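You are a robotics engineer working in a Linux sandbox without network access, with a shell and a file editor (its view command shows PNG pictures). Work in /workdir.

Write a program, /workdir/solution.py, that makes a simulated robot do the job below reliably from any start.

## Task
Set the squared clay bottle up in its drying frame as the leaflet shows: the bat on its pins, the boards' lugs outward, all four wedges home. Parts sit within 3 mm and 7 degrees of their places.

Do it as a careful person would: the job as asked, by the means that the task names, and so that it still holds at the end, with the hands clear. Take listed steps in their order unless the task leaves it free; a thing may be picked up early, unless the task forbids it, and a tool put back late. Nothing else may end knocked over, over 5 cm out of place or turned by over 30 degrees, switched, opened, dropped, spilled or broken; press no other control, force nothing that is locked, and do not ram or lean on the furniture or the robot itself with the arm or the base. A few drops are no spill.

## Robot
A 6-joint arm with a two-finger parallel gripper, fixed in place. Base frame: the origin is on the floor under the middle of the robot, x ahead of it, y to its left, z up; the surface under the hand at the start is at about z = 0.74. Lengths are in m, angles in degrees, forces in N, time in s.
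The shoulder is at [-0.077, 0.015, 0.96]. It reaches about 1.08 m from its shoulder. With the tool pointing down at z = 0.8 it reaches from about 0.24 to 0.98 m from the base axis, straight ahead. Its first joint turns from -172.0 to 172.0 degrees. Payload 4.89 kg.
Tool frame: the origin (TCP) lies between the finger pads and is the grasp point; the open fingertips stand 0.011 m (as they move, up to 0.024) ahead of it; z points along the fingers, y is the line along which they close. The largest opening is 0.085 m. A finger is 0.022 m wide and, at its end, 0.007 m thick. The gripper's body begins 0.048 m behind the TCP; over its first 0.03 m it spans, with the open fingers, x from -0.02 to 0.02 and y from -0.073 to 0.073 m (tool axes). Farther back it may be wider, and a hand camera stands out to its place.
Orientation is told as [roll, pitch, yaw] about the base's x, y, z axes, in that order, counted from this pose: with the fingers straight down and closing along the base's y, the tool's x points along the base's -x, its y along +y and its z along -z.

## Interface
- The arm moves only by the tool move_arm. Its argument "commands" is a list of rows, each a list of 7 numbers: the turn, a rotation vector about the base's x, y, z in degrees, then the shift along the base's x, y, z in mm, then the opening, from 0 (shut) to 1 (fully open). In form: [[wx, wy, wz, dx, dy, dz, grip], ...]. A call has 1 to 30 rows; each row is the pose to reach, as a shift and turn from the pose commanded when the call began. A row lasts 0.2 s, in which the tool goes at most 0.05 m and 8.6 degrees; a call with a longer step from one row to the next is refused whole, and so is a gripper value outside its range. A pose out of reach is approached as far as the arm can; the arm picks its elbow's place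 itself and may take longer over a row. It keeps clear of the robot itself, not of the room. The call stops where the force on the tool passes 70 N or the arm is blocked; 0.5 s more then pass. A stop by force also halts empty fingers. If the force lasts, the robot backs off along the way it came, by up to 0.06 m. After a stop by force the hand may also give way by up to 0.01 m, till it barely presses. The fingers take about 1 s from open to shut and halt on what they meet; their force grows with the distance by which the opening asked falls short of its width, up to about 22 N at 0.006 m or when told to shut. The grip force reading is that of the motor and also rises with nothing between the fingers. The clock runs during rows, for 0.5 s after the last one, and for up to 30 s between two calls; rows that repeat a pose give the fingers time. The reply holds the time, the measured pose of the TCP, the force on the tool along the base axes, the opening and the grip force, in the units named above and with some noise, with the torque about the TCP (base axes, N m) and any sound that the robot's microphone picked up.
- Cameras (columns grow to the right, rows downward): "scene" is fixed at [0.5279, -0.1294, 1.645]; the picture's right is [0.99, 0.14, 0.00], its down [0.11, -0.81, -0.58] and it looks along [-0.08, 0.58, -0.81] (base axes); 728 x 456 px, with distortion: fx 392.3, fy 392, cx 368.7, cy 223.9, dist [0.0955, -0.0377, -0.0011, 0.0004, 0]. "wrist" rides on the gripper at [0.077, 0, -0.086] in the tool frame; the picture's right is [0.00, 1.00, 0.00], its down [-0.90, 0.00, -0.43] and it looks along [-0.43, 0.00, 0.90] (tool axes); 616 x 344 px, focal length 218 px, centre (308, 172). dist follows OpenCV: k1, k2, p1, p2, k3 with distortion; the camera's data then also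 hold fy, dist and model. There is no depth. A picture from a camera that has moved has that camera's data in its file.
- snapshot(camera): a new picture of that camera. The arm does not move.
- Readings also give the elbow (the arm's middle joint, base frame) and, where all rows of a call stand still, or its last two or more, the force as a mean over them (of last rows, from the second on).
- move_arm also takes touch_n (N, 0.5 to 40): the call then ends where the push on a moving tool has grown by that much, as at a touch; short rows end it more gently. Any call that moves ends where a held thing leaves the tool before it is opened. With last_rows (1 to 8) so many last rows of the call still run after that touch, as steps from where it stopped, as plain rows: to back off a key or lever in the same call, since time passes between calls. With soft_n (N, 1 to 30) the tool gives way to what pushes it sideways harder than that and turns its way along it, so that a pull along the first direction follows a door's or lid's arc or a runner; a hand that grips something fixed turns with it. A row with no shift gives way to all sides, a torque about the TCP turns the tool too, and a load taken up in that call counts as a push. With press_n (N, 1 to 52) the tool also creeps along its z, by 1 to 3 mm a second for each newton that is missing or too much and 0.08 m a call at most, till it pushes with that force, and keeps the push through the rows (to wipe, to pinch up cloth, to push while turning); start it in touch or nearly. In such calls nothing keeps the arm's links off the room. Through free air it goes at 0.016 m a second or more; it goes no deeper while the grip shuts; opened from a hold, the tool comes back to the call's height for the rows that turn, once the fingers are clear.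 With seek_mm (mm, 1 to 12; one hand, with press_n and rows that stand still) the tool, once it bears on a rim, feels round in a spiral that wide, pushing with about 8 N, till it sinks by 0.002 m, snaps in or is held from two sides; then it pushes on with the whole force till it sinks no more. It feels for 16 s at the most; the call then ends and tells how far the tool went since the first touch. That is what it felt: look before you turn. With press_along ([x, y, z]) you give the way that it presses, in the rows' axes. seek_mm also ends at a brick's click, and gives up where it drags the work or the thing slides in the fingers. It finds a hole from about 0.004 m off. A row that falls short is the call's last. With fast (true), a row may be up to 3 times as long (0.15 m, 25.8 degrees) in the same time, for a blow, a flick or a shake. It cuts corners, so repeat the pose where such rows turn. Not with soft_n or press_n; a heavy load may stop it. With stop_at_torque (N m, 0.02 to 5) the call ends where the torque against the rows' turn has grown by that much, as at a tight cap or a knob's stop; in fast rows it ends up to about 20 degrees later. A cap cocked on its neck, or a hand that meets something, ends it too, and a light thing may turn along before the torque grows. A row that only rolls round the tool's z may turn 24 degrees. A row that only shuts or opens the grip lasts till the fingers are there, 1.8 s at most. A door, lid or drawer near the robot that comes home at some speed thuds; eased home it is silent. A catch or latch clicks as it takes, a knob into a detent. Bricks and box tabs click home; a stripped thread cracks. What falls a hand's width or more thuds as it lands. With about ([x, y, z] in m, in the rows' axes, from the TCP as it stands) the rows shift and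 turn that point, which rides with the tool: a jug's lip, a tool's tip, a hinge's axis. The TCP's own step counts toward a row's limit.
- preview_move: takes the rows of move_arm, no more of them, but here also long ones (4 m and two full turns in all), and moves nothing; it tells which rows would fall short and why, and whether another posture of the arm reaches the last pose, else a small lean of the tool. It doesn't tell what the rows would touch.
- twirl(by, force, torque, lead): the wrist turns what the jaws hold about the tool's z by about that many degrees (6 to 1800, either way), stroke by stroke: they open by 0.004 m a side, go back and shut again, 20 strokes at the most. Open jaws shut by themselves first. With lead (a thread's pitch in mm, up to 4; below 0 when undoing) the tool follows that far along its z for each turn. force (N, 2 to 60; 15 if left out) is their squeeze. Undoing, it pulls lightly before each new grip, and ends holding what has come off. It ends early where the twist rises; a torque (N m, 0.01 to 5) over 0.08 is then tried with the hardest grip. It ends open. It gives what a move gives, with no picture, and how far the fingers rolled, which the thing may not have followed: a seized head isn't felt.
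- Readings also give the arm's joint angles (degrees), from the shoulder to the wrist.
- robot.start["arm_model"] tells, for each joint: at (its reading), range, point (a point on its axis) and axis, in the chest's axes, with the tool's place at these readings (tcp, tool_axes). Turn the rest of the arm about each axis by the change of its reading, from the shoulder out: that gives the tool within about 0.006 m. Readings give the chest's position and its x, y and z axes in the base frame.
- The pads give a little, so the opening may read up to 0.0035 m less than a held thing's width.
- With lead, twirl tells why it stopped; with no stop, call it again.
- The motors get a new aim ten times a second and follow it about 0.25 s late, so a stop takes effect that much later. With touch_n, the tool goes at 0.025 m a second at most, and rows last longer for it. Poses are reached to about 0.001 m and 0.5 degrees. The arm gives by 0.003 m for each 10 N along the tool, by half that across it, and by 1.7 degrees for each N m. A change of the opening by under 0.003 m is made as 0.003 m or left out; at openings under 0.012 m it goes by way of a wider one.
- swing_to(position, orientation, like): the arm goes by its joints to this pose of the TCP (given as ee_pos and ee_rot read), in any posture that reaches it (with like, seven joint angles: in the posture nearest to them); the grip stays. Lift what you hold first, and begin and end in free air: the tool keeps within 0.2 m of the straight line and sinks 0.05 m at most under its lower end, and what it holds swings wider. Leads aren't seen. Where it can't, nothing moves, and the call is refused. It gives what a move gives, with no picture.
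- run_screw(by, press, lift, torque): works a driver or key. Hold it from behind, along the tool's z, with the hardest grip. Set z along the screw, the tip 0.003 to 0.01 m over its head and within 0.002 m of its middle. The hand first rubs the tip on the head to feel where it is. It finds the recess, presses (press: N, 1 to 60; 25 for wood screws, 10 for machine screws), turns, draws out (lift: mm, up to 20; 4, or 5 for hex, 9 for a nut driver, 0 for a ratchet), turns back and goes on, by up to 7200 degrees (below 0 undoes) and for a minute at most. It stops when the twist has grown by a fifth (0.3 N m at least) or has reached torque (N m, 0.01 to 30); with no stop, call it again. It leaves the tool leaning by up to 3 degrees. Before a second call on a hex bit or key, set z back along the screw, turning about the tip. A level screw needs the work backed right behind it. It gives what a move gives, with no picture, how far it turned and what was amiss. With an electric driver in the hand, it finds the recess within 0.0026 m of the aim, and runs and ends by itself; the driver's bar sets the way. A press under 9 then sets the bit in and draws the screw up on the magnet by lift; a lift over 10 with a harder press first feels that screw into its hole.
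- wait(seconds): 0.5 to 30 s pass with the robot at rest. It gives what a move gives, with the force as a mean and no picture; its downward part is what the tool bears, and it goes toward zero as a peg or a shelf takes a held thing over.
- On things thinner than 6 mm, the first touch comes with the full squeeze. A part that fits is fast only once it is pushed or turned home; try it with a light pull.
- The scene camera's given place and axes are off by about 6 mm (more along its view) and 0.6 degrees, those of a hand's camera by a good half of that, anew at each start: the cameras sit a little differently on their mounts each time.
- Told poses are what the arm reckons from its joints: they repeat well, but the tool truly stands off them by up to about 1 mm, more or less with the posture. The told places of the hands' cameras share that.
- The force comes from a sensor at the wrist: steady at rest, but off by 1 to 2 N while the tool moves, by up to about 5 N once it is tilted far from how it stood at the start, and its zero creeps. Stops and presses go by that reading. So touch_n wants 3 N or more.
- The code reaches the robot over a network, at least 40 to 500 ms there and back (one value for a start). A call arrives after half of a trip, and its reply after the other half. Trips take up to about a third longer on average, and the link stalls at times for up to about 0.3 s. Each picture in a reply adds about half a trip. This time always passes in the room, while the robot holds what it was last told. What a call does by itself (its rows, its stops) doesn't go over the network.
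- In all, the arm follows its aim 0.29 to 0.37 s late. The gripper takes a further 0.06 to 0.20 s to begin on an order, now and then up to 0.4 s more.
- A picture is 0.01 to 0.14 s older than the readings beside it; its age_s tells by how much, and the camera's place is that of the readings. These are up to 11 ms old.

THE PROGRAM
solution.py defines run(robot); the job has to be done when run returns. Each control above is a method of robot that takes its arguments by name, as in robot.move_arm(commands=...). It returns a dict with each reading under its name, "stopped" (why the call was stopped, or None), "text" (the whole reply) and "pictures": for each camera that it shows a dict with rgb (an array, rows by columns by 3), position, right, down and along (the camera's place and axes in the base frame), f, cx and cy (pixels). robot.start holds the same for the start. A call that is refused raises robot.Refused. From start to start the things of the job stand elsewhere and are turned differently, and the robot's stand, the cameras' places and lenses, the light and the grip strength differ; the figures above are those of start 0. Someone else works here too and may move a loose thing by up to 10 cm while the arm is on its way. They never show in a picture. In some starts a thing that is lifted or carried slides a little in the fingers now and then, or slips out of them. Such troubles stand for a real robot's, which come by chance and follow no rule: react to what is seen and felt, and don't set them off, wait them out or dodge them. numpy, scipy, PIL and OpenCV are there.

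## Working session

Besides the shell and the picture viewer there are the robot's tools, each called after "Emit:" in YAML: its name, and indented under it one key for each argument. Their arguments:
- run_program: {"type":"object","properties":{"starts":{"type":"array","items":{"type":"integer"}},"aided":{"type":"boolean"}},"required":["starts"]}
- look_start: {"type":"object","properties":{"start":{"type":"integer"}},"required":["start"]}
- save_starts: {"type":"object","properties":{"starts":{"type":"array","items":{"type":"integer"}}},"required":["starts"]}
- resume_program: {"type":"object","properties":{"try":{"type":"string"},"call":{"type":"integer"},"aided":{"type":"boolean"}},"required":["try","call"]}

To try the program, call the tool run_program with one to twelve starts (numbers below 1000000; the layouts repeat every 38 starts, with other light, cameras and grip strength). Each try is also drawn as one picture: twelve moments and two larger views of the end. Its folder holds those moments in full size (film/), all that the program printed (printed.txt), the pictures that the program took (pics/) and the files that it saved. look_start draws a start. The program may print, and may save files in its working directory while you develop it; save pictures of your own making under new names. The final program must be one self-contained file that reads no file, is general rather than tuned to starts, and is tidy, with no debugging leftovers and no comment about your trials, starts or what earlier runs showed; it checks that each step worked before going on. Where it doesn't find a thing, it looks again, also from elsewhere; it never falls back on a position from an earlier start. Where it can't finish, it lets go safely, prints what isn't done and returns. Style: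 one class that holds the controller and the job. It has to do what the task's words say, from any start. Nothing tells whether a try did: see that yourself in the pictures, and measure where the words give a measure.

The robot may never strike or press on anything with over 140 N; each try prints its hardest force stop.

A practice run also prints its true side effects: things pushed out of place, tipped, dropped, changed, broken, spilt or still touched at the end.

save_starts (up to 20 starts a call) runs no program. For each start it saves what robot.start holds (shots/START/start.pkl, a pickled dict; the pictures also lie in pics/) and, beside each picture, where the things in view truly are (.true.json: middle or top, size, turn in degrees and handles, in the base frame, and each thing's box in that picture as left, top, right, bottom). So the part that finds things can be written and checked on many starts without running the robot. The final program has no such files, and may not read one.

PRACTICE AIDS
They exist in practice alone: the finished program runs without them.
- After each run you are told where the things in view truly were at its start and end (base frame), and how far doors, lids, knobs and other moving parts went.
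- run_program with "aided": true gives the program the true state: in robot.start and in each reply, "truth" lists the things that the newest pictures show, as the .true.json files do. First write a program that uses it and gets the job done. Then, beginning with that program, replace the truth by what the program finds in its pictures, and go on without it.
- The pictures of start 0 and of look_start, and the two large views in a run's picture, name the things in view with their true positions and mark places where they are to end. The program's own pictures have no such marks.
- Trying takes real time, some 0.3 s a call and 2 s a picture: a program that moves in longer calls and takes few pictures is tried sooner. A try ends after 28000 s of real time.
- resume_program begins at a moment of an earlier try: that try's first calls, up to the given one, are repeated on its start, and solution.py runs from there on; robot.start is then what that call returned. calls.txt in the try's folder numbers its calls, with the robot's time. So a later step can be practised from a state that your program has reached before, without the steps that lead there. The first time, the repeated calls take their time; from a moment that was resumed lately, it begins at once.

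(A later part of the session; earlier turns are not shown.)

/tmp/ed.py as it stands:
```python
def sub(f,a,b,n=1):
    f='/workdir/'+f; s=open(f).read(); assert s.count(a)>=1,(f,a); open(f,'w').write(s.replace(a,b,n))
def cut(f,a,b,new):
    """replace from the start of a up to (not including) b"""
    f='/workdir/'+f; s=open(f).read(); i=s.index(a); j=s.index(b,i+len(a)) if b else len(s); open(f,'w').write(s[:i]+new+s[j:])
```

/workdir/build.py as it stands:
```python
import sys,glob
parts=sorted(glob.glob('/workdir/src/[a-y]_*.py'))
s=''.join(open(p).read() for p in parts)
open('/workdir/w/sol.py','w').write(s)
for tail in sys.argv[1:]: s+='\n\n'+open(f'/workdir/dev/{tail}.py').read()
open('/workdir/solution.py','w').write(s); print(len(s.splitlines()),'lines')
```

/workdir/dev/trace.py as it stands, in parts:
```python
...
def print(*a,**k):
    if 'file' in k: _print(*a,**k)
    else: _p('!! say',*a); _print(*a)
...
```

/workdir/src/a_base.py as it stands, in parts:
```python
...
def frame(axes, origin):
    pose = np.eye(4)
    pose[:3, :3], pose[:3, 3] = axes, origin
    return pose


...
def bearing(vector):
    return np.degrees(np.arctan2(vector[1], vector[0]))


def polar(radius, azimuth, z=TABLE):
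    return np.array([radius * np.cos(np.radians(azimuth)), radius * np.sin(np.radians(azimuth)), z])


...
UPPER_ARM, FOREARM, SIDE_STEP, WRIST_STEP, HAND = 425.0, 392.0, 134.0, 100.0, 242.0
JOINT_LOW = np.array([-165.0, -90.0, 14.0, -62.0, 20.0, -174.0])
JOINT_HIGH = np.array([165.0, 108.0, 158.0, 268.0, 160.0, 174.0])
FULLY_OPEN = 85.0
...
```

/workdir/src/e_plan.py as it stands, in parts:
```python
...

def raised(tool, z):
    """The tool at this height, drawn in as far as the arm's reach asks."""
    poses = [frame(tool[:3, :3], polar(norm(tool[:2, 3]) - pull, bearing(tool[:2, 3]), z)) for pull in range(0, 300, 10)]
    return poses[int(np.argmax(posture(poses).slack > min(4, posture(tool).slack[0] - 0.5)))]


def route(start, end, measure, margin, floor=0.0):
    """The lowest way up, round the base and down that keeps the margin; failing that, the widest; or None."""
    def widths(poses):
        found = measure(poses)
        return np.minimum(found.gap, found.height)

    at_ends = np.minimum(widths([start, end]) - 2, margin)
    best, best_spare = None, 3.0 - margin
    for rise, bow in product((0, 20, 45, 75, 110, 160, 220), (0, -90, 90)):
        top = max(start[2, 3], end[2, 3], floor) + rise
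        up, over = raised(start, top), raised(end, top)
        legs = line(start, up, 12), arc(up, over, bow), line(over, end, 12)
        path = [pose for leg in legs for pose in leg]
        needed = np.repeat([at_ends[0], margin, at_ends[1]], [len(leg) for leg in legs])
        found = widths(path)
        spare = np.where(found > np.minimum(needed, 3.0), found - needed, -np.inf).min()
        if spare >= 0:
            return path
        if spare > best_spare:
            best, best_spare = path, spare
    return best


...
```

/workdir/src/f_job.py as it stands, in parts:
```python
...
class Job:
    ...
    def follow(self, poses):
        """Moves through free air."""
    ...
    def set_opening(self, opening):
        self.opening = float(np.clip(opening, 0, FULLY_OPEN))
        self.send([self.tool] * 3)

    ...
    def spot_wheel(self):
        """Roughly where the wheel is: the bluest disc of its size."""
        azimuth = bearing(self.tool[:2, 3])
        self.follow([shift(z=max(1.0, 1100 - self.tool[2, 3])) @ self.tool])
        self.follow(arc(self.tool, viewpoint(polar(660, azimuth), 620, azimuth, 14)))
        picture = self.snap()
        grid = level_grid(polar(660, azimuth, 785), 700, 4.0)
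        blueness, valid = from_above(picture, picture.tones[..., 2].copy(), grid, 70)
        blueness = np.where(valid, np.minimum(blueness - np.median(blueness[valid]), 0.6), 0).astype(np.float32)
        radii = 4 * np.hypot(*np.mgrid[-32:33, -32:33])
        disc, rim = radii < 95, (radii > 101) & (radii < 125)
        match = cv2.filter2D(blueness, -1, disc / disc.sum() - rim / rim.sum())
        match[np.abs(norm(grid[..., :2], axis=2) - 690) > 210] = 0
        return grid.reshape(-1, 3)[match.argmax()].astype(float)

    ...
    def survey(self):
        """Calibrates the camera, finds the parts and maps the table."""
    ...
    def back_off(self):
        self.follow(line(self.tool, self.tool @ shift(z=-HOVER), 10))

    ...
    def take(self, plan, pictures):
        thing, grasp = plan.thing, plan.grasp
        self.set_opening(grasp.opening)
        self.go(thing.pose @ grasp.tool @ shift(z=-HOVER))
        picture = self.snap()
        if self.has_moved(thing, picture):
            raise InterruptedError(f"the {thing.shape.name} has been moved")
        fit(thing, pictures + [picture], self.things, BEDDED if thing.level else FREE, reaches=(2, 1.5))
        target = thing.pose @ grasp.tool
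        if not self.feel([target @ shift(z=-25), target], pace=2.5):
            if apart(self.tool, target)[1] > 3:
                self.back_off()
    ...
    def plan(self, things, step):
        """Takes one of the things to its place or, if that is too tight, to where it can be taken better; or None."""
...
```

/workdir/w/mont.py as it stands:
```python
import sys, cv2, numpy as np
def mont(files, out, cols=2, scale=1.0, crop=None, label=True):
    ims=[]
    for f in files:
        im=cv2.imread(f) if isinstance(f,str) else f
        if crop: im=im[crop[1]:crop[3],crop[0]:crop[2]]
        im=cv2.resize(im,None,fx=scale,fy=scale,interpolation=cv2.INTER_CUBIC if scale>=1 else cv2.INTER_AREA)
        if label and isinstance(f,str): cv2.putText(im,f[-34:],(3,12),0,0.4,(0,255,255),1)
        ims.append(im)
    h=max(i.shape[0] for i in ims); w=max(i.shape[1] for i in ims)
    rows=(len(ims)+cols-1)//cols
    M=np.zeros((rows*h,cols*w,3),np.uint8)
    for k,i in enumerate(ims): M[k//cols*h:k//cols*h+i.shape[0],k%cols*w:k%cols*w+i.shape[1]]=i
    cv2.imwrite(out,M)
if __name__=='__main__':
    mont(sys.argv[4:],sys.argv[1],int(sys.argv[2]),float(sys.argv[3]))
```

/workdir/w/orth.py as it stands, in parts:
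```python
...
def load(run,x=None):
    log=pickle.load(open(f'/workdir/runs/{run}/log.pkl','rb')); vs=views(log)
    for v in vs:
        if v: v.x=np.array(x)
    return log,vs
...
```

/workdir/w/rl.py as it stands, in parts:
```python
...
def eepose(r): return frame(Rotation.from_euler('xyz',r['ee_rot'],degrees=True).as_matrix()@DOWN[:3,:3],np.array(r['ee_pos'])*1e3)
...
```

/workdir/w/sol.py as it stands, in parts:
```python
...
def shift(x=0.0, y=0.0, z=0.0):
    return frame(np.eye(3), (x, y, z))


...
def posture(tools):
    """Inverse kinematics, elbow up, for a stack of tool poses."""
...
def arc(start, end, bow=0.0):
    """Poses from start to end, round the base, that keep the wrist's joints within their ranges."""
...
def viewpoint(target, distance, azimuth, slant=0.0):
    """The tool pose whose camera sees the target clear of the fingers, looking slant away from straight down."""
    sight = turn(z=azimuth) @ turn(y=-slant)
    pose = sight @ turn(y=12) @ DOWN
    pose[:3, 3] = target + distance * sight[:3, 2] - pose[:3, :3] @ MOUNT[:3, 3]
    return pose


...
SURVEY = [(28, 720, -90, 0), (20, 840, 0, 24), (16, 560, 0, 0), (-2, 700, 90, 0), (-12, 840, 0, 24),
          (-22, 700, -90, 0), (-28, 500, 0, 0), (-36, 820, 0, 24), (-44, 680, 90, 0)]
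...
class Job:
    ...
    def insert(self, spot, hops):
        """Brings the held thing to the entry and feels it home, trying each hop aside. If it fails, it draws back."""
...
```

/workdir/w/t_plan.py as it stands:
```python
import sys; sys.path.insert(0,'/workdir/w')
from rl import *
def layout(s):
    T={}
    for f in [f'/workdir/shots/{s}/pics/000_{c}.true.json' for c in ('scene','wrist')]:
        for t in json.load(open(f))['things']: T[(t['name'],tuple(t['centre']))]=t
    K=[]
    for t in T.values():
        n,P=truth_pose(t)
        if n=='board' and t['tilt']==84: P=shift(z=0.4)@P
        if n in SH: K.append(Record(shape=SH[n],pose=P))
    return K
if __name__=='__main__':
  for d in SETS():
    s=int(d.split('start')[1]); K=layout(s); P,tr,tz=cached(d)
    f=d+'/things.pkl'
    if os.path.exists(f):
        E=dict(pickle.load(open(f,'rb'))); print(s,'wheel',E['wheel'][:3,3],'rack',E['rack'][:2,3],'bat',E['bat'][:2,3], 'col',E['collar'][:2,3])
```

```bash
cd /workdir && sed -n 330,626p src/f_job.py
```

```text
        for yaws, rise, heading in product(((-16, 16), (32, 16), (-32, -16), (0, 0)), (0, 15, 40), (45, 135)):
            tools = [shift(*polar(aside, heading, rise)) @ centre @ turn(z=yaw) @ inv(centre) @ self.tool
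                     for aside, yaw in zip((-9, 9, 0), (*yaws, 0))]
            found = self.measure(tools)
            gap = min(found.gap.min(), found.height.min())
            if gap > 7:
                return tools
            if gap > best_gap:
                best, best_gap = tools, gap
        return best

    def measure_hold(self, spot):
        """Sees how the thing sits in the fingers, against three backgrounds."""
        pictures = []
        for tool in self.tour():
            self.follow([tool])
            pictures.append(self.snap())
        picture = overlaid(pictures)
        turned_over = self.grip.origin[2, :3] @ self.held.pose[2, :3] < 0.8
        slides = product((0, 4, -4, 9, -9), (0, 4, -4) if turned_over else (0,), (0, 3, 6, 10))
        same, slid = self.fit_hold(picture, [(0, 0, 0)], IN_HAND), self.fit_hold(picture, slides, SLID)
        best = slid if slid.score > same.score + (0.0 if self.grip.slid else 0.06) else same
        self.grip.hold, self.held.pose = inv(picture.tool) @ best.pose, best.pose
        self.grip.edges, self.grip.slid = edge_offsets(best, picture, self.obstacles()), False
        self.check_anchor(spot.anchor, pictures[-1])

    def check_anchor(self, anchor, picture):
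        if anchor is FLOOR or anchor.shape is WHEEL:
            return
        fit(anchor, [picture], self.things, STILL, reaches=(3, 2, 1.5))
        share, count = agreement(anchor, [picture], self.things)
        if anchor.shape.name in RACKS and share < 0.2 and count > 60:
            self.lose(anchor, middle(anchor))
            raise InterruptedError(f"the {anchor.shape.name} has been moved")

    def edges_kept(self, picture):
        """The share of the held thing's edges that are just where they were when it was measured."""
        held = Record(shape=self.held.shape, pose=picture.tool @ self.grip.hold)
        before, now = self.grip.edges, edge_offsets(held, picture, self.obstacles())
        both = np.isfinite(before) & ~np.isnan(now)
        return ((np.abs(now[both] - before[both]) < 0.6).sum() + 3) / (both.sum() + 3)

    def short_of(self, spot):
        return (self.held.pose - spot.anchor.pose @ spot.pose)[2, 3]

    def tool_for(self, spot, pose, x=0.0, y=0.0, z=0.0):
        """The tool pose that brings the held thing to a pose at this spot, shifted along the spot's level axes."""
        axes = turn(z=bearing(pose[:, 0]))[:3, :3]
        return spot.anchor.pose @ shift(*axes @ (x, y, z)) @ pose @ inv(self.grip.hold)

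    def insert(self, spot, hops):
        """Brings the held thing to the entry and feels it home, trying each hop aside. If it fails, it draws back."""
        def lifted(extra=0.0):
            return shift(z=max(0.0, entry - self.short_of(spot)) + extra) @ self.tool

        entry = (spot.way[-1] - spot.pose)[2, 3]
        self.feel([self.tool_for(spot, pose) for pose in spot.way], pace=3.0)
        picture = self.snap()
        self.grip.slid = self.edges_kept(picture) < 0.38
        if not self.grip.slid:
            self.check_anchor(spot.anchor, picture)
            for x, y in hops:
                self.feel([lifted(), self.tool_for(spot, spot.way[-1], x, y)], 6.0)
                self.feel([self.tool_for(spot, spot.pose, x, y, -4)], pace=1.2)
                if spot.anchor is FLOOR:
                    return True
                if self.short_of(spot) < max(entry - 11, 4.0):
                    if self.short_of(spot) > 1.8 and entry > 11:
                        self.feel([self.tool_for(spot, spot.pose, x / 2, y / 2, -5)], 14.0, 1.2)
                    return True
        self.follow(line(self.tool, lifted(8), 8) + line(lifted(8), self.tool_for(spot, spot.way[0], z=8), 8))
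        return False

    def let_go(self):
        self.held = None
        self.set_opening(self.grip.opening)
        self.back_off()

    def put(self, places):
        """Puts the held thing in the best of these places."""
        costs = placing_costs(inv(self.grip.hold), self.grip.opening, places, self.obstacles(), self.room) if places else []
        if min(costs, default=np.inf) == np.inf:
            raise InterruptedError(f"the {self.held.shape.name} sits too badly in the fingers")
        spot = places[np.argmin(costs)]
        self.go(self.tool_for(spot, spot.way[0]))
        for count in (1, 3, 5, len(HOPS)):
            self.measure_hold(spot)
            if self.insert(spot, HOPS[:count]):
                self.held.pose, self.held.level = spot.anchor.pose @ spot.pose, True
                return self.let_go()
        raise InterruptedError(f"the {self.held.shape.name} doesn't go in")

    def set_aside(self, attempt):
        """Puts the held thing down: in a rack, on the table or where it came from; at last, just as it is held."""
        places = self.table_places(self.held)
        if attempt == 0:
            for spot in places:
                spot.cost += 6
            places += rack_places(self.held.shape, self.obstacles())
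            if self.held.shape.name in ("bat", "bottle", "collar"):
                places.append(place(FLOOR, self.grip.origin, [(0, 0, LIFT), (0, 0, 10)], 3.0))
        if attempt < 2:
            return self.put(places)
        for spot in places[:1]:
            way = (middle(Record(shape=self.held.shape, pose=spot.pose)) - middle(self.held)) * [1, 1, 0]
            self.follow(self.way_to(shift(*way) @ self.tool) or [self.tool])
        self.feel([shift(z=TABLE - 8 - lowest(self.held)) @ self.tool], pace=2.0)
        self.lose(self.held, middle(self.held))
        self.let_go()

    def drag(self, plan):
        self.set_opening(0)
        self.go(shift(z=30) @ plan.tool)
        if not self.has_moved(plan.thing, self.snap()):
            self.feel([shift(z=-5) @ plan.tool], pace=1.5)
            pressed = shift(z=-2) @ self.tool
            self.feel([pressed, shift(*plan.way) @ pressed], 25.0, 6.0)
            self.follow(line(self.tool, shift(z=30) @ self.tool, 10))
        self.lose(plan.thing, self.tool[:3, 3])

    # ------------------------------------------------------------ the steps

    def on_wheel(self, thing):
        return any(norm((middle(thing) - middle(wheel))[:2]) < 90 and lowest(thing) > 778 for wheel in self.all(WHEEL))

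    def places_of(self, step):
        return [place(anchor, pose, step.way) for anchor in self.all(step.anchor) for pose in step.poses]

    def table_places(self, thing):
        return table_places(thing.shape, self.others(thing), self.room, middle(thing))

    def misses(self, thing, step):
        """By how many degrees and mm a thing is off its place."""
        centre = shift(*thing.shape.middle)
        return min((apart(thing.pose @ centre, spot.anchor.pose @ spot.pose @ centre) for spot in self.places_of(step)),
                   default=(180.0, np.inf))

    def sitter(self, step, angle=6.0, distance=3.0):
        """The thing that is in this step's place, if any."""
        return next((thing for thing in self.all(step.shape) if self.on_wheel(thing)
                     and (np.array(self.misses(thing, step)) < (angle, distance)).all()), None)

    def confirm(self, thing, step, pictures):
        """Weighs a thing's sitting in its place against its standing proud, askew or the wrong way round."""
        seat = min((spot.anchor.pose @ spot.pose for spot in self.places_of(step)),
                   key=lambda pose: apart(pose, thing.pose)[0])
        others = self.others(thing)
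        home = best_fit(thing.shape, [seat], pictures, others, SEATED)
        starts = [shift(z=z) @ seat for z in (0, 6, 13, 21)] + [seat @ flip for flip in thing.shape.flips[2:3]]
        rival = best_fit(thing.shape, starts, pictures, others, FREE)
        clearly = evidence(rival, pictures, others) > 1.3 * evidence(home, pictures, others) + 25
        best = rival if clearly else home
        thing.pose, thing.score, thing.level = best.pose, best.score, not clearly
        if best.score < 0.2 and agreement(best, pictures, others)[1] > 40:
            self.lose(thing, middle(thing))

    def check_frame(self, steps, headings):
        pictures = self.look(middle(self.all(WHEEL)[0]) + 90 * UP, 270, headings, 30)
        for step in STEPS:
            thing = self.sitter(step, 15.0, 25.0)
            if thing and (among(step, steps) or step.shape.name in ("bat", "collar")):
                self.confirm(thing, step, pictures)
                if step.shape is BAT and thing.pose[:2, 1] @ thing.pose[:2, 3] < 0:
                    thing.pose = thing.pose @ turn(z=180)
        self.notice_moves(pictures)

    def stopovers(self, thing, step):
        """The places in a rack from which a thing can go straight to its step."""
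        others, places = self.others(thing), []
        for spot in rack_places(thing.shape, others):
            stood = Record(shape=thing.shape, pose=spot.anchor.pose @ spot.pose)
            onward = choose(stood, thing.shape.grasps, self.places_of(step), others, self.room)
            if onward:
                spot.cost = max(0.0, onward.cost - 4)
                places.append(spot)
        return places

    def best_plan(self, things, places_for, any_grasp=True):
        plans = []
        for thing in things:
            places = places_for(thing)
            for options in [thing.shape.grasps] + thing.shape.other_grasps * any_grasp:
                plans.append(choose(thing, options, places, self.things, self.room))
        return min(filter(None, plans), key=lambda plan: plan.cost, default=None)

    def plan(self, things, step):
        """Takes one of the things to its place or, if that is too tight, to where it can be taken better; or None."""
        ways = [(0, lambda thing: self.places_of(step)), (4, lambda thing: self.stopovers(thing, step)),
                (5 + self.tries, self.table_places)]
        best = None
        for toll, places_for in ways:
            if best is None or best.cost > toll + 2:
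                plan = self.best_plan(things, places_for, any_grasp=toll > 0)
                if plan and (best is None or plan.cost + toll < best.cost):
                    best, plan.cost = plan, plan.cost + toll
        return best

    def move_away(self, thing):
        """Puts a thing on a free spot of the table. False if it can't be taken."""
        pictures = self.inspect(thing)
        plan = self.best_plan([thing], self.table_places)
        if plan:
            self.take(plan, pictures)
            self.put(plan.places)
        return plan is not None

    def make_room(self, thing):
        """Draws a lying thing that can't be taken to a better spot, or moves a neighbour out of the way."""
        def gap_to(other):
            return gaps(skin_of(thing.shape, thing.pose), [other], reach=70.0).min()

        plan = drag_plan(thing, self.things, self.room) if abs(thing.pose[2, 2]) < 0.7 else None
        if plan:
            return self.drag(plan)
        for other in sorted(self.loose(), key=gap_to):
            if other is not thing and gap_to(other) < 70 and self.move_away(other):
                return None
        raise InterruptedError(f"there is no room to take the {thing.shape.name}")

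    def loose(self):
        """The parts that are not in their places."""
        done = [self.sitter(step) for step in STEPS]
        return [thing for thing in self.things if thing.shape.name in PARTS and not among(thing, done)]

    def in_the_way(self, step):
        """The loose things of other kinds that this step's thing would meet on its way in."""
        spot = self.places_of(step)[0]
        path = [pose for start, end in zip(spot.way, [*spot.way[1:], spot.pose]) for pose in [start] + line(start, end, 8)]
        points = skin_of(step.shape, spot.anchor.pose @ np.array(path))
        return [thing for thing in self.loose() if thing.shape is not step.shape and gaps(points, [thing]).min() < 6]

    def advance(self, step):
        """Does the next move towards a step. What is in its way goes first, then what lies on the frame out of place."""
        for thing in self.in_the_way(step)[:1]:
            return self.move_away(thing) or self.make_room(thing)
        free = [thing for thing in self.loose() if thing.shape is step.shape]
        free = [thing for thing in free if self.on_wheel(thing)] or free
        plan = len(free) > 1 and self.plan(free, step)
        thing = plan.thing if plan else free[0]
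        pictures = self.inspect(thing)
        if self.sitter(step):
            return None
        plan = self.plan([thing], step)
        if plan is None:
            return self.make_room(thing)
        self.take(plan, pictures)
        self.put(plan.places)
        return self.check_frame([step], (-50, 50)) if self.on_wheel(thing) else None

    def undone(self):
        return [step for step in STEPS if not self.sitter(step)]

    def work(self):
        self.survey()
        step, checked, mishaps, failed_puts = None, False, 0, 0
        for _ in range(MOST_MOVES):
            try:
                if self.held:
                    failed_puts += 1
                    self.set_aside(failed_puts - 1)
                elif self.missing():
                    self.search()
                elif self.undone():
                    self.tries = self.tries + 1 if step is self.undone()[0] else 1
                    step, checked, failed_puts = self.undone()[0], False, 0
                    self.advance(step)
                    mishaps = 0
                elif not checked:
                    self.check_frame(STEPS, (-125, -45, 45, 125))
                    checked = True
                else:
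                    return
            except InterruptedError as mishap:
                mishaps += 1
                if mishaps > MOST_MISHAPS:
                    raise RuntimeError(str(mishap)) from mishap
                print(f"Trying again: {mishap}.")
        raise RuntimeError("too much has gone wrong")

    def finish(self):
        """Leaves the hand empty and clear of the work."""
        for attempt in range(3):
            with suppress(InterruptedError):
                if self.held:
                    self.set_aside(attempt)
        with suppress(InterruptedError):
            self.follow(line(self.tool, raised(self.tool, max(self.tool[2, 3], 1080.0)), 20))


def run(robot):
    job = Job(robot)
    try:
        job.work()
        print("The drying frame is set up.")
    except (RuntimeError, InterruptedError) as trouble:
        print(f"Giving up: {trouble}. Not done: {', '.join(step.name for step in job.undone()) or 'the last check'}.")
    job.finish()
```

```bash
cd /workdir && cat w/t_self.py && cat w/t_plan2.py && cat w/ed.py && ls runs | tail -30 && df -h /workdir | tail -1
```

```text
import sys,re,collections; sys.path.insert(0,'/workdir/w')
from rl import *
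O=pickle.load(open('/workdir/runs/022_start13/probe.pkl','rb')); why=collections.Counter(); bad=[]; good=[]
for P,t in O:
    m=re.search(r'\(row (\d+): ([^;]*);',t); k=int(m[1])-1 if m else len(P)
    if 'refused' in t: why['ref']+=1; continue
    w=m[2] if m else 'ok'; s=posture(P).slack
    why[w,k==0,bool(k<len(P) and s[:k+1].min()>0)]+=1
    if k>0:
        good+=[p for p,x in zip(P[:k],s) if x>0]
        if k<len(P) and s[:k+1].min()>0: bad.append((P[k],w))
for k,v in why.items(): print(k,v)
B=posture([b for b,w in bad]); G=posture(good)
np.set_printoptions(precision=0)
for i in np.argsort(B.joints[:,1])[::max(1,len(bad)//28)]:
    sp=B.spine[i]; sw=B.joints[i,0]; R=turn(z=-sw)[:3,:3]
    print(B.joints[i,1:],'wrist',R@(sp[2]-SHOULDER),'knee',R@(sp[5]-SHOULDER),bad[i][1][-14:])
pickle.dump((bad,good),open('/tmp/self.pkl','wb'))
import sys; sys.path.insert(0,'/workdir/w')
from t_plan import *
for s in (map(int,sys.argv[1:]) if len(sys.argv)>1 else range(38)):
    K=layout(s); bat=[k for k in K if k.shape is BAT][0]; a=0 if bat.pose[1,3]<300 else 45; R=turn(z=a)
    g=level_grid([500,300,0],1000,10.); u=g[...,:2]@R[:2,0]; ins=np.minimum(u-330,1080-u); room=Record(corner=g[0,0,:2],step=10.,clear=1150-u,inside=ins)
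    for k in K:
        if k.shape is BOARD and lowest(k)<740: k.pose=shift(z=740-lowest(k))@k.pose
    racks=[k for k in K if k.shape is RACK]
    if racks: rack=racks[0]
    else: rack=Record(shape=RACK,pose=shift(*bat.pose[:2,3],740)@R@shift(20,-570)@turn(z=-90))
    wheel=Record(shape=WHEEL,pose=shift(*rack.pose[:2,3],784.3)@R@shift(-40,355)@turn(z=90))
    B=[k for k in K if k.shape is BOARD]; clash=any(gaps(skin_of(BOARD,b.pose),[rack,wheel]).min()<-2 for b in B)
    if clash: print(s,'clash'); continue
    K+=[wheel]+([] if racks else [rack]); bat.pose=wheel.pose@shift(z=27)@turn(z=180)
    J=Job.__new__(Job); J.things=K; J.room=room; J.held=None; o=[]; t=time.time()
    for st in STEPS[1:]:
        for it in range(4):
            done=[J.sitter(x) for x in STEPS]; free=[k for k in J.all(st.shape) if not among(k,done)]
            if not free: break
            p=J.plan(free,st)
            if p is None:
                p=drag_plan(free[0],K,room)
                if p: o.append('DRAG%s lean %.0f'%(p.way.round(),np.degrees(np.arccos(-p.tool[2,2])))); p.thing.pose=shift(*p.way)@p.thing.pose; continue
                o.append('NONE %s %s'%(st.name,[middle(b).round() for b in free])); break
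            spot=p.places[np.argmin(placing_costs(p.grasp.tool,p.grasp.opening,p.places,[k for k in K if k is not p.thing],room))]
            g=p.grasp.tool; tip=placed(g,np.array([[0,0,19.9]]))[0]; to=getattr(spot.anchor.shape,'name','TABLE')
            o.append('%.0f'%p.cost if to in('bat','collar') else '%s%.1f(l%d s%d r%d%s)'%('R' if to!='TABLE' else to,p.cost,round(np.degrees(np.arcsin(-g[2,2]))),tip[2],round(np.degrees(np.arccos(abs(g[0,1])))),' slide' if len(p.out)>1 else ''))
            p.thing.pose=spot.anchor.pose@spot.pose
            if J.sitter(st): break
        if o[-1][:4]=='NONE': break
    print(s,round(time.time()-t),*o,flush=True)
def sub(f,a,b,n=1):
    f='/workdir/'+f; s=open(f).read(); assert s.count(a)>=1,(f,a); open(f,'w').write(s.replace(a,b,n))
def cut(f,a,b,new):
    """replace from the start of a up to (not including) b"""
    f='/workdir/'+f; s=open(f).read(); i=s.index(a); j=s.index(b,i+len(a)) if b else len(s); open(f,'w').write(s[:i]+new+s[j:])
017_start19
017_start2
017_start24
017_start25
017_start30
017_start4
017_start6
017_start9
018_start14
018_start24
018_start30
018_start6
019_start11
019_start2
019_start4
019_start6
019_start9
020_start1
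020_start10
020_start12
020_start3
020_start5
020_start8
021_start13
021_start16
021_start17
021_start19
021_start20
021_start21
022_start13
/dev/vda        252G  3.5G   78G   5% /
```

```bash
cd /workdir && cat > /tmp/a.py <<'E'
import sys; sys.path.insert(0,'/workdir/w')
from rl import *
bad,good=pickle.load(open('/tmp/self.pkl','rb'))
B=posture([b for b,w in bad]); G=posture(good)
np.set_printoptions(precision=0,suppress=True,linewidth=200)
print(len(bad),len(good))
for i in np.argsort(B.joints[:,1]):
    if B.joints[i,1]>-17: print(B.joints[i],bad[i][0][:3,3], round(norm(bad[i][0][:2,3])),bad[i][1][-24:])
for lo in range(-30,0,2):
    print(lo,((B.joints[:,1]>=lo)&(B.joints[:,1]<lo+2)).sum(),((G.joints[:,1]>=lo)&(G.joints[:,1]<lo+2)).sum())
E
python /tmp/a.py; cat runs/021_start13/printed.txt | head -30
```

```text
250 8226
[ 61. -17. 106.  70. 115. -14.] [ 171.  271. 1132.] 320 ld meet the robot's body
[ 75. -17. 135. 112. 136. -81.] [ 179.  283. 1007.] 335 ld meet the robot's body
[  50.  -17.  111.   88.   99. -169.] [ 203.  322. 1086.] 380 ld meet the robot's body
[ 53. -17. 132.  86. 106. 160.] [131. 207. 951.] 245 ld meet the robot's body
[ 57. -17. 131. 158. 109.  74.] [ 266.  423. 1115.] 500 ld meet the robot's body
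[ 70. -17. 152. 137. 124.   7.] [155. 245. 895.] 290 ld meet the robot's body
[ 62. -17. 122. 126. 119. -63.] [ 242.  385. 1104.] 455 ld meet the robot's body
[ 53. -17. 126. 104. 103. -14.] [195. 309. 995.] 365 ld meet the robot's body
[ 53. -17. 108.  96. 103.  68.] [ 227.  360. 1132.] 425 ld meet the robot's body
[ 51. -17. 111.  91.  99. -25.] [ 211.  334. 1091.] 395 ld meet the robot's body
[ 58. -17. 132. 102. 111.  -1.] [163. 258. 953.] 305 ld meet the robot's body
[  64.  -17.  109.   84.  119. -115.] [ 195.  309. 1123.] 365 ld meet the robot's body
[ 65. -16. 107.  46. 116.  18.] [ 115.  182. 1138.] 215 ld meet the robot's body
[ 54. -16. 118.  89. 105. -77.] [ 187.  296. 1042.] 350 ld meet the robot's body
[  56.  -16.  110.   63.  108. -131.] [ 147.  233. 1097.] 275 ld meet the robot's body
[ 73. -16. 123. 121. 141.  73.] [ 227.  360. 1135.] 425 ld meet the robot's body
[ 73. -16. 143. 157. 139.   1.] [ 211.  334. 1046.] 395 ld meet the robot's body
[ 76. -16. 118.  75. 135.   4.] [ 163.  258. 1088.] 305 ld meet the robot's body
[ 82. -15. 142. 144. 158.   5.] [ 195.  309. 1080.] 365 ld meet the robot's body
[ 79. -15. 116.  59. 134.  48.] [ 139.  220. 1099.] 260 ld meet the robot's body
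[ 82. -15. 154. 149. 146.  42.] [163. 258. 960.] 305 ld meet the robot's body
[ 77. -14. 149. 166. 145. 137.] [ 195.  309. 1029.] 365 ld meet the robot's body
[  2. -11. 141.  72.  76. -78.] [123. 195. 917.] 230 ld meet the robot's body
[  9. -11. 128.  48.  81.  20.] [ 115.  182. 1020.] 215 ld meet the robot's body
[  7. -10. 137.  70.  75.  -4.] [131. 207. 930.] 245 ld meet the robot's body
[ -15.   -5.  157.   95.   58. -146.] [155. 245. 841.] 290 ld meet the robot's body
[ 73.  36. 121. 139. 151.  29.] [266. 423. 800.] 500 ld meet the robot's body
[ 21.  50. 158. 232.  49. -90.] [242. 385. 760.] 455 ld meet the robot's body
[  77.   60.  148.  248.  146. -110.] [203. 322. 784.] 380 ld meet the robot's body
[  72.   61.  147.  267.  137. -156.] [219. 347. 824.] 410 ld meet the robot's body
[ 27.  61. 148. 265.  49.  97.] [274. 436. 802.] 515 ld meet the robot's body
-30 1 42
-28 2 43
-26 6 42
-24 12 47
-22 42 56
-20 90 83
-18 50 159
-16 4 217
-14 0 226
-12 2 250
-10 1 260
-8 0 271
-6 1 292
-4 0 304
-2 0 326
Trying again: the arm was stopped on its way.
Trying again: the arm was stopped on its way.
Trying again: the arm was stopped on its way.
Trying again: the arm was stopped on its way.
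Trying again: the arm was stopped on its way.
Trying again: the arm was stopped on its way.
Trying again: the arm was stopped on its way.
Trying again: the arm was stopped on its way.
Giving up: the arm was stopped on its way. Not done: board 3, board 4, collar, wedge 1, wedge 2, wedge 3, wedge 4.
```

```bash
cd /workdir && cat > /tmp/e.py <<'E'
import sys; sys.path.insert(0,'/workdir/w')
from ed import *
sub('src/a_base.py','JOINT_LOW = np.array([-165.0, -90.0,','JOINT_LOW = np.array([-165.0, -14.0,')
sub('src/a_base.py','JOINT_HIGH = np.array([165.0, 108.0, 158.0, 268.0, 160.0, 174.0])','JOINT_HIGH = np.array([165.0, 108.0, 157.0, 250.0, 150.0, 174.0])')
cut('src/e_plan.py','def raised(tool, z):','def route(','''def raised(tool, z):
    """The tool at this height, drawn in or pushed out as far as the arm's reach asks."""
    radii = norm(tool[:2, 3]) + np.array(sorted(range(-290, 200, 10), key=abs))
    poses = [frame(tool[:3, :3], polar(radius, bearing(tool[:2, 3]), z)) for radius in radii]
    return poses[int(np.argmax(posture(poses).slack > min(4, posture(tool).slack[0] - 0.5)))]


''')
sub('src/f_job.py','''        thing, grasp = plan.thing, plan.grasp
        self.set_opening(grasp.opening)
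''','''        """Grips and lifts a thing. A grasp that fails is thought less of from then on."""
        thing, grasp = plan.thing, plan.grasp
        grasp.cost += 1.5
        self.set_opening(grasp.opening)
''')
sub('src/f_job.py','''                self.back_off()
                grasp.cost += 1.5
''','''                self.back_off()
''')
sub('src/f_job.py','''            self.back_off()
            grasp.cost += 1.5
            raise InterruptedError(f"the fingers didn't get the {thing.shape.name}")
''','''            self.back_off()
            raise InterruptedError(f"the fingers didn't get the {thing.shape.name}")
        grasp.cost -= 1.5
''')
E
python /tmp/e.py; cat w/rl.py | head -60; cat dev/trace.py | head -80; sed -n 1,129p src/b_camera.py | grep -n "def viewpoint" -A14
```

```text
import sys,pickle,glob,json,os,time; sys.path.insert(0,'/workdir/w')
from sol import *
import sol
from mont import mont
np.set_printoptions(precision=2, suppress=True, linewidth=170)
def rundir(r): return r if r.startswith('/') else sorted(glob.glob(f'/workdir/runs/*{r}'))[-1]
def readlog(r):
    d=rundir(r); L=pickle.load(open(d+'/log.pkl','rb'))
    files={c:iter(sorted(glob.glob(f'{d}/pics/*_{c}.png'),key=lambda f:int(os.path.basename(f).split('_')[0]))) for c in ('wrist','scene')}
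    for n,kw,r in L:
        if not isinstance(r,str):
            for c,p in r['pictures'].items(): p['file']=next(files[c],None)
    return d,L
def withrgb(p): return {**p,'rgb':cv2.imread(p['file'])[...,::-1].copy()}
def eepose(r): return frame(Rotation.from_euler('xyz',r['ee_rot'],degrees=True).as_matrix()@DOWN[:3,:3],np.array(r['ee_pos'])*1e3)
def truth_pose(t):
    c=np.array(t['centre'])*1e3; n=t['name']; Y=turn(z=t['yaw'])
    if n=='drying board': return 'board',shift(*c)@Y@turn(x=t.get('tilt',0))@turn(z=180)@shift(0,-4,-58)
    if n=='slotted bat': return 'bat',shift(*c)@Y@shift(z=13.5)
    if n=='squared clay bottle': return 'bottle',shift(*c)@Y@shift(z=-75)
    if n=='wooden collar': return 'collar',shift(*c)@Y@shift(z=-8)
    if n=='red wedge': return 'wedge',shift(*c)@Y@turn(z=180)@shift(0,-6.3,7)
    if n=='board rack': return 'rack',shift(*c)@Y@shift(z=-13)
    if n=='wedge rack': return 'wedge rack',shift(*c)@Y@shift(z=-22)
    return n,shift(*c)@Y
def survey_pics(r,n=13):
    d,L=readlog(r); P=[]; truth={}
    for i,(nm,kw,rep) in enumerate(L):
        if isinstance(rep,str): continue
        if len(P)>=n: break
        for t in rep.get('truth') or []: truth[(t['name'],tuple(t['centre']))]=t
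        if nm=='snapshot':
            data=withrgb(rep['pictures']['wrist']); p=make_picture(data,T,85.,MOUNT); p.told=told_camera(data); P.append(p)
        elif 'ee_pos' in rep: T=eepose(rep)
    offs=np.array([np.concatenate(difference(p.told,p.tool@MOUNT)) for p in P]); off=offs.mean(0)
    for p in P: p.tool=tool_from_camera(p.told,off); set_mount(p,MOUNT)
    return P,[truth_pose(t) for t in truth.values()],offs
def cached(r):
    d=rundir(r); P,tr,offs=survey_pics(r); f=d+'/cal.pkl'
    if not os.path.exists(f): pickle.dump((calibrate(P[1:]),740.),open(f,'wb'))
    m,tz=pickle.load(open(f,'rb'))
    for p in P: set_mount(p,m)
    return P,tr,tz
SETS=lambda:[os.path.dirname(f) for f in sorted(glob.glob('/workdir/runs/01[01]_*/log.pkl'),key=lambda f:int(f.split('start')[1].split('/')[0]))]
SH={'board':BOARD,'bat':BAT,'bottle':BOTTLE,'collar':COLLAR,'wedge':WEDGE,'rack':RACK,'wedge rack':WEDGE_RACK}
def nameof(t): return [k for k,v in {**SH,'wheel':WHEEL,'stand':STAND}.items() if v is t.shape][0]
def overlay(p,things,sc=1,focus=None,size=300,gain=1.2):
    im=np.clip(p.rgb[...,::-1]*gain,0,255).astype(np.uint8); lo=np.zeros(2,int)
    if focus is not None:
        uv=project(p,placed(focus.pose,focus.shape.points))[0]; c=np.clip((uv.min(0)+uv.max(0))/2,0,[615,343]); r=min(170,max(np.ptp(uv,axis=0))/2+8)
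        lo=np.maximum(c-r,0).astype(int); im=im[lo[1]:int(c[1]+r),lo[0]:int(c[0]+r)]; sc=size/(2*r)
    im=cv2.resize(im,None,fx=sc,fy=sc,interpolation=cv2.INTER_CUBIC)
    for t in things:
        s=outline(t,p,things,1.6 if sc>1.5 else 3)
        if len(s.index)<1: continue
        o,m=snap_to_edges(s,1.5); m=m*np.exp(-.5*(o/.7)**2)
        for u,k in zip((s.pixels-lo+.5)*sc-.5,m): cv2.circle(im,tuple((u*16).astype(int)),8,(0,255,0) if k>.4 else (255,0,255),-1,cv2.LINE_AA,4)
    return im
def old22(run):
    X=[0.0083,0.0371,-0.0588,-1.1533,0.4767,5.3777]; m=shift(*X[3:])@MOUNT@turn(*X[:3])
import traceback as _tb
_F=open('trace.txt','w'); _J=Record(job=None,pics=[],robot=None,truth={},t0=0)
def _p(*a): print('[%d t%.0f]'%(_J.robot.n,_J.robot.last.get('t',0) if 't' in _J.robot.last else _J.t0),*a,flush=True,file=_F)
def _pose(T): return '(%.1f %.1f %.1f | %s)'%(*T[:3,3],' '.join('%.1f'%v for v in Rotation.from_matrix(T[:3,:3]).as_rotvec(degrees=True)))
def _rel(A,B):
    return _pose(inv(A)@B)
def _state(job): return [(t.shape.name,t.pose.copy(),getattr(t,'score',0),t is job.held) for t in job.things]
def _wrap(name,after=None,before=None):
    if not hasattr(Job,name): return
    f=getattr(Job,name)
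    def g(self,*a,**k):
        c=before(self,*a,**k) if before else None
        try: r=f(self,*a,**k)
        finally:
            for p in _J.pics[::-1][:14]:
                if name not in('snap','read','send','follow','feel') and p['open']:
                    p['by']=name; p['open']=name in('look','fit_hold','confirm','lose')
                    if 'picture' in p: p['tool'],p['camera']=p['picture'].tool,p['picture'].camera
                    p['things']=[(n,p['tool']@self.grip.hold if h else T,sc,h) for n,T,sc,h in _state(self)]
                    if not p['open']: p.pop('picture',None)
        if after: after(self,r,c,*a,**k)
        return r
    setattr(Job,name,g)
def _snap(s,r,c):
    _J.pics.append(dict(n=_J.robot.n,picture=r,open=True,things=_state(s),by='',tool=r.tool,camera=r.camera,opening=r.opening))
def _read(s,r,c,reply): _J.t0=reply['t']
_wrap('snap',_snap); _wrap('read',_read)
def _th(t): return '%s%s %.2f L%.0f t%.0f%s'%(t.shape.name,middle(t).round().astype(int).tolist(),getattr(t,'score',0),getattr(t,'lead',0),np.degrees(np.arccos(np.clip(t.pose[2,2],-1,1))),'' if getattr(t,'level',1) else '~')
_wrap('advance',before=lambda s,st:_p('=====',st.name))
_wrap('add_missing',lambda s,r,c,*a:_p('found',', '.join(_th(t) for t in s.things if not among(t,c)),'| missing',[(a.name,n) for a,n in s.missing()]),lambda s,*a:list(s.things))
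_wrap('refit',lambda s,r,c,t,*a,**k:_p('refit',r,_th(t),'moved',_rel(c,t.pose)),lambda s,t,*a,**k:t.pose.copy())
def _hm(s,r,c,t,p):
    tr=Record(shape=t.shape,pose=t.pose); O=[o for o in s.things if o is not t]; fit(tr,[p],O,SEATED,reaches=(3,1.5))
    _p('  there %.2f n%d'%agreement(tr,[p],O),'of %.2f'%t.score,'!! MOVED' if r else '')
_wrap('has_moved',_hm)
_wrap('inspect'); _wrap('set_opening'); _wrap('notice_moves')
_wrap('lose',before=lambda s,t,*a:_p('!! lose',_th(t)))
_wrap('search',before=lambda s:_p('!! search',s.last_seen.round()))
_wrap('set_aside',before=lambda s,*a:_p('!! set aside',*a))
_wrap('take',before=lambda s,plan,*a:_p('take',plan.thing.shape.name,'cost %.1f'%plan.cost,'to',getattr(plan.places[0].anchor.shape,'name','!! table'),'grasp',_pose(plan.grasp.tool),'out',len(plan.out)))
def _tip(s,a,b):
    d=inv(shift(z=12))@b@inv(a)@shift(z=12); return _pose(d)
def _mh(s,r,c,spot):
    same,slid=_J.fits[-2:]; ch=apart(same.pose,s.held.pose)[1]>1e-6
    _p('  hold same %.2f slid %.2f'%(same.score,slid.score),_rel(same.pose,slid.pose),'chg',_rel(c,s.grip.hold),'w%.1f'%s.width,('!! SLID' if apart(same.pose,slid.pose)[1]>1.3 else 'slid') if ch else ''); _J.fits=[]
_J.fits=[]
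_wrap('fit_hold',lambda s,r,c,*a:_J.fits.append(r))
_wrap('measure_hold',_mh,lambda s,*a:s.grip.hold.copy())
_wrap('edges_kept',lambda s,r,c,p:_p('  kept %.2f of %d'%(r,np.isfinite(s.grip.edges).sum()),'!!' if r<.5 else ''))
_wrap('check_anchor',lambda s,r,c,a,p:_p('  anchor %.2f n%d'%agreement(a,[p],s.things),'%.1fd/%.1f'%apart(c,a.pose),'!!') if a.shape and a.shape is not WHEEL and (apart(c,a.pose)[1]>1.2 or agreement(a,[p],s.things)[0]<.35) else None,lambda s,a,p:a.pose.copy())
_wrap('insert',lambda s,r,c,spot,h:_p('  insert',getattr(spot.anchor.shape,'name','floor'),len(h),r,'short %.1f'%s.short_of(spot),'' if r else '!!'))
_wrap('drag',lambda s,r,c,p:_p('!! dragged',s.tool[:3,3].round(),s.force),lambda s,p:_p('!! drag',_th(p.thing),p.way.round(),_pose(p.tool)))
_wrap('move_away',before=lambda s,t:_p('!! move away',_th(t)))
_wrap('make_room',before=lambda s,t:_p('!! make room',_th(t)))
def _feel(s,r,c,poses,*a,**k):
    d=apart(poses[-1],s.tool)[1]
    if not r and (d>5.5 or a): _p('  feel',a,'left %.1f'%d,'!!' if d>6.5 else '')
_wrap('feel',_feel)
def _cf(s,r,c,t,st,P):
    a,d=s.misses(t,st); _p('confirm',st.name,'%.1fd/%.1f s%.2f'%(a,d,t.score),'' if t.level else '!! RIVAL','!!' if a>4 or d>2.2 else '')
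_wrap('confirm',_cf)
_print=print
def print(*a,**k):
    if 'file' in k: _print(*a,**k)
    else: _p('!! say',*a); _print(*a)
_run=run
def run(robot):
    _J.robot=robot=_Logged(robot); t=_time.time()
    try: _run(robot)
    except Exception as e: _p(_tb.format_exc()[-1500:]); print(repr(e))
    finally:
        _p('end; real %.0f s, cpu %.0f s, pictures %d, MB %d'%(_time.time()-t,_time.process_time(),len(_J.pics),__import__('resource').getrusage(0).ru_maxrss//1024)); robot.save()
        if type(robot.r).__name__!='Replay':
            with open('trace.pkl','wb') as f: _pickle.dump([{k:p[k] for k in('n','by','things','tool','camera','opening')} for p in _J.pics],f)
47:def viewpoint(target, distance, azimuth, slant=0.0):
48-    """The tool pose whose camera sees the target clear of the fingers, looking slant away from straight down."""
49-    sight = turn(z=azimuth) @ turn(y=-slant)
50-    pose = sight @ turn(y=12) @ DOWN
51-    pose[:3, 3] = target + distance * sight[:3, 2] - pose[:3, :3] @ MOUNT[:3, 3]
52-    return pose
53-
54-
55-def level_grid(centre, reach, step):
56-    """Points of a level square; its rows go along y."""
57-    steps = np.arange(-reach, reach + step / 2, step)
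58-    x, y = np.meshgrid(centre[0] + steps, centre[1] + steps)
59-    return np.dstack([x, y, np.full(x.shape, centre[2])]).astype(np.float32)
60-
61-
```

```bash
cd /workdir && python build.py log trace && cat > /tmp/a.py <<'E'
import sys; sys.path.insert(0,'/workdir/w')
from rl import *
np.set_printoptions(precision=0)
for az,rw in ((20,620),(45,700),(70,560),(60,850)):
  wheel=polar(rw,az,785)
  for variation in range(3):
    azimuth = az + (0, 7, -7)[variation % 3]
    views = [(polar(radius + (0, 60, -60)[variation % 3], azimuth + aside), 430, azimuth + aside + heading, slant) for aside, radius, heading, slant in SURVEY]
    views += [(wheel, 300, azimuth + heading, slant) for heading, slant in ((-90, 20), (0, 35), (90, 20))]
    T=viewpoint(polar(660, 90), 620, 90, 14); o=[]
    if variation==0: print('spot',posture(T).joints)
    for target, height, heading, slant in views:
        view = viewpoint(target, height / np.cos(np.radians(slant)), heading, slant)
        p=posture(arc(T,view)); o.append('%.0f/%.0f'%(p.slack.min(),p.joints[:,1].min()))
        if p.slack.min()>0: T=view
    print(az,rw,variation,*o)
E
python /tmp/a.py
cat > /tmp/b.py <<'E'
import sys; sys.path.insert(0,'/workdir/w')
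from rl import *
for d in sorted(glob.glob('/workdir/runs/0[12][0189]_*/log.pkl')):
    if '/010' in d or '/011' in d: continue
    L=pickle.load(open(d,'rb')); T=[(i,eepose(r)) for i,(n,k,r) in enumerate(L) if not isinstance(r,str) and 'ee_pos' in r]
    p=posture([t for i,t in T]); bad=[T[k][0] for k in np.flatnonzero(p.slack<=0)]
    print(d.split('/')[3],'start',T[0][1][:3,3].round(),p.joints[0].round(),len(bad),bad[:14])
E
python /tmp/b.py
```

```text
1809 lines
spot [[83. 13. 59. 74. 90. -7.]]
20 620 0 27/13 34/20 30/16 30/16 32/18 32/18 20/6 21/7 29/15 25/11 -2/-16 24/10
20 620 1 28/14 41/30 39/25 40/26 41/27 41/27 28/14 29/15 38/24 24/10 -2/-16 24/10
20 620 2 26/12 25/11 21/7 21/7 24/10 24/10 12/-2 13/-1 22/8 24/10 -1/-15 24/10
spot [[83. 13. 59. 74. 90. -7.]]
45 700 0 27/13 37/23 33/19 33/19 33/19 33/19 21/7 21/7 29/15 32/18 13/-1 14/-0
45 700 1 28/14 34/33 43/29 43/29 43/29 43/29 29/15 30/16 38/24 37/23 13/-1 13/-1
45 700 2 27/13 28/14 24/10 24/10 24/10 24/10 12/-2 12/-2 21/7 23/9 14/-0 14/0
spot [[83. 13. 59. 74. 90. -7.]]
70 560 0 28/14 41/27 37/23 37/23 36/22 36/22 22/8 23/9 31/17 23/9 -5/-19 21/7
70 560 1 25/14 25/38 36/33 37/33 37/32 44/32 31/17 32/18 40/26 22/8 -6/-20 22/8
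70 560 2 27/13 31/17 27/13 27/13 27/13 27/13 13/-1 14/-0 22/8 23/9 -4/-18 20/6
spot [[83. 13. 59. 74. 90. -7.]]
60 850 0 28/14 39/25 35/21 35/21 35/21 35/21 21/7 22/8 30/16 24/19 26/20 26/21
60 850 1 28/14 29/36 39/31 40/31 40/31 44/30 30/16 31/17 39/25 27/27 29/20 23/21
60 850 2 27/13 30/16 26/12 26/12 26/12 26/12 13/-1 13/-1 21/7 21/10 24/21 29/22
018_start14 start [ 519.  342. 1038.] [ 23.  10.  94. 105.  90.  23.] 0 []
018_start24 start [ 560.   20. 1107.] [-13.  -1.  96.  95.  90. -13.] 8 [100, 110, 111, 115, 119, 120, 121, 122]
018_start30 start [ 367.  271. 1048.] [ 22. -13. 115. 102.  90.  22.] 1 [1]
018_start6 start [ 433.  264. 1071.] [ 18.  -7. 107. 100.  90.  18.] 1 [496]
019_start11 start [ 348.  268. 1014.] [ 23. -14. 121. 107.  90.  23.] 2 [0, 1]
019_start2 start [ 526.   75. 1048.] [ -7.  -4. 108. 104.  90.  -7.] 0 []
019_start4 start [ 442.  224. 1016.] [ 13.  -7. 115. 108.  90.  13.] 2 [118, 589]
019_start6 start [ 433.  264. 1071.] [ 18.  -7. 107. 100.  90.  18.] 2 [102, 462]
019_start9 start [ 561.  -15. 1093.] [-17.  -1.  98.  97.  90. -17.] 1 [24]
020_start1 start [  27.  584. 1101.] [80. 11. 84. 95. 90. 80.] 4 [127, 204, 206, 495]
020_start10 start [ 572.   68. 1015.] [ -7.   4. 105. 109.  90.  -7.] 1 [24]
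020_start12 start [-119.  501. 1020.] [ 95.   6. 102. 108.  90.  95.] 6 [205, 207, 232, 233, 235, 237]
020_start3 start [ -56.  644. 1027.] [ 88.  22.  81. 103.  90.  88.] 6 [73, 179, 180, 182, 184, 488]
020_start5 start [ 178.  538. 1037.] [ 64.   8.  98. 105.  90.  64.] 0 []
020_start8 start [ 516.  389. 1070.] [27. 13. 86. 99. 90. 27.] 0 []
021_start13 start [ 260.  412. 1092.] [ 47.  -7. 104.  97.  90.  47.] 20 [183, 184, 190, 191, 197, 198, 204, 205, 211, 212, 218, 219, 225, 226]
021_start16 start [ 312.  486. 1107.] [48.  5. 90. 95. 90. 48.] 5 [73, 229, 231, 233, 480]
021_start17 start [ 585. -128. 1008.] [-28.   7. 102. 109.  90. -28.] 5 [24, 170, 171, 173, 175]
021_start19 start [ 343.  428. 1073.] [ 41.   1.  99. 100.  90.  41.] 1 [89]
021_start20 start [ 123.  457. 1007.] [ 65.  -4. 114. 110.  90.  65.] 8 [169, 172, 174, 199, 200, 202, 204, 205]
021_start21 start [ 533.  173. 1084.] [ 5. -0. 99. 99. 90.  5.] 6 [123, 198, 199, 201, 203, 399]
```

```bash
cd /workdir && cat > /tmp/e.py <<'E'
import sys; sys.path.insert(0,'/workdir/w')
from ed import *
sub('src/f_job.py','((-90, 20), (0, 35), (90, 20))','((-90, 20), (0, 29), (90, 20))')
sub('src/f_job.py','''        azimuth = bearing(self.tool[:2, 3])
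        self.follow([shift(z=max(1.0, 1100 - self.tool[2, 3])) @ self.tool])
''','''        azimuth = bearing(self.robot.start["ee_pos"])
        self.follow([raised(self.tool, 1110.0)])
''')
sub('src/f_job.py','''        self.survey()
        step, checked''','''        step, checked''')
sub('src/f_job.py','''                if self.held:
                    failed_puts += 1
''','''                if self.room is None:
                    self.survey()
                elif self.held:
                    failed_puts += 1
''')
E
python /tmp/e.py; python build.py log trace; cat dev/log.py; timeout 570 python w/t_plan2.py 13 3 12 20 17 21 24 1 16 19
```

```text
1810 lines
import pickle as _pickle, time as _time
cv2.setNumThreads(1)
np.set_printoptions(precision=2, suppress=True, linewidth=170)
class _Logged:
    def __init__(s, robot):
        s.r=robot; s.Refused=robot.Refused; s.start=robot.start; s.n=0; s.L=[]; s.extra=[]
        s._put('start',{},robot.start)
    def _put(s,name,kw,r):
        s.last=r
        s.L.append((name,kw,r if isinstance(r,str) else {**r,'pictures':{c:{k:v for k,v in p.items() if k!='rgb'} for c,p in r.get('pictures',{}).items()}}))
    def save(s):
        if type(s.r).__name__=='Replay': return
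        with open('log.pkl','wb') as f: _pickle.dump(s.L,f)
    def __getattr__(s,name):
        def call(**kw):
            s.n+=1
            try: r=getattr(s.r,name)(**kw)
            except s.Refused as e: s._put(name,kw,str(e)); raise
            s._put(name,kw,r); return r
        return callTraceback (most recent call last):
  File "/workdir/w/t_plan2.py", line 20, in <module>
    p=J.plan(free,st)
  File "/workdir/w/sol.py", line 1603, in plan
    (5 + self.tries, self.table_places)]
         ^^^^^^^^^^
AttributeError: 'Job' object has no attribute 'tries'
```

```bash
cd /workdir && sed -i 's/J.held=None;/J.held=None; J.tries=1;/' w/t_plan2.py && timeout 570 python w/t_plan2.py 13 3 12 20 17 21 24 1 16 19
```

```text
13 3 3 R4.9(l35 s86 r0) 4 1 R5.2(l35 s86 r0) 4 R5.1(l25 s86 r0) 4 2 4 6 4 4
3 5 2 R4.8(l45 s86 r0) 4 1 R4.9(l45 s86 r0) 4 R6.5(l25 s55 r0) 4 2 6 6 6 7
12 clash
20 7 R5.4(l12 s86 r0) 3 R5.5(l25 s72 r0) 4 1 R6.1(l35 s100 r0) 4 R6.2(l25 s55 r0) 4 2 8 6 6 6
17 4 R4.9(l35 s86 r0) 1 R4.9(l45 s86 r0) 4 2 R5.0(l45 s86 r0) 4 R5.8(l25 s72 r0) 4 2 4 4 4 4
21 5 R4.9(l45 s86 r0) 2 R5.1(l35 s86 r0) 4 1 R5.3(l35 s86 r0) 4 R5.6(l35 s72 r0) 4 2 4 4 4 3
24 19 R5.0(l35 s86 r0) 2 TABLE9.8(l-20 s86 r0) R4.9(l45 s86 r0) 4 1 TABLE13.1(l12 s38 r0 slide) R5.2(l25 s86 r0) 4 DRAG[-75. -27.   0.] lean 42 R9.8(l25 s56 r7) 4 2 4 4 4 4
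1 8 R4.8(l45 s86 r0) 2 R5.3(l25 s86 r0) 4 4 R5.8(l25 s72 r0) 4 R8.2(l25 s56 r7) 4 2 6 6 6 6
16 4 2 R5.6(l35 s72 r0) 4 1 R4.8(l35 s86 r0) 4 R9.6(l25 s56 r7) 4 2 4 5 4 3
19 7 1 R5.1(l35 s86 r0) 4 1 R6.0(l25 s86 r0) 4 TABLE17.4(l-20 s22 r7 slide) R4.9(l45 s86 r0) 4 5 4 4 4 4
```

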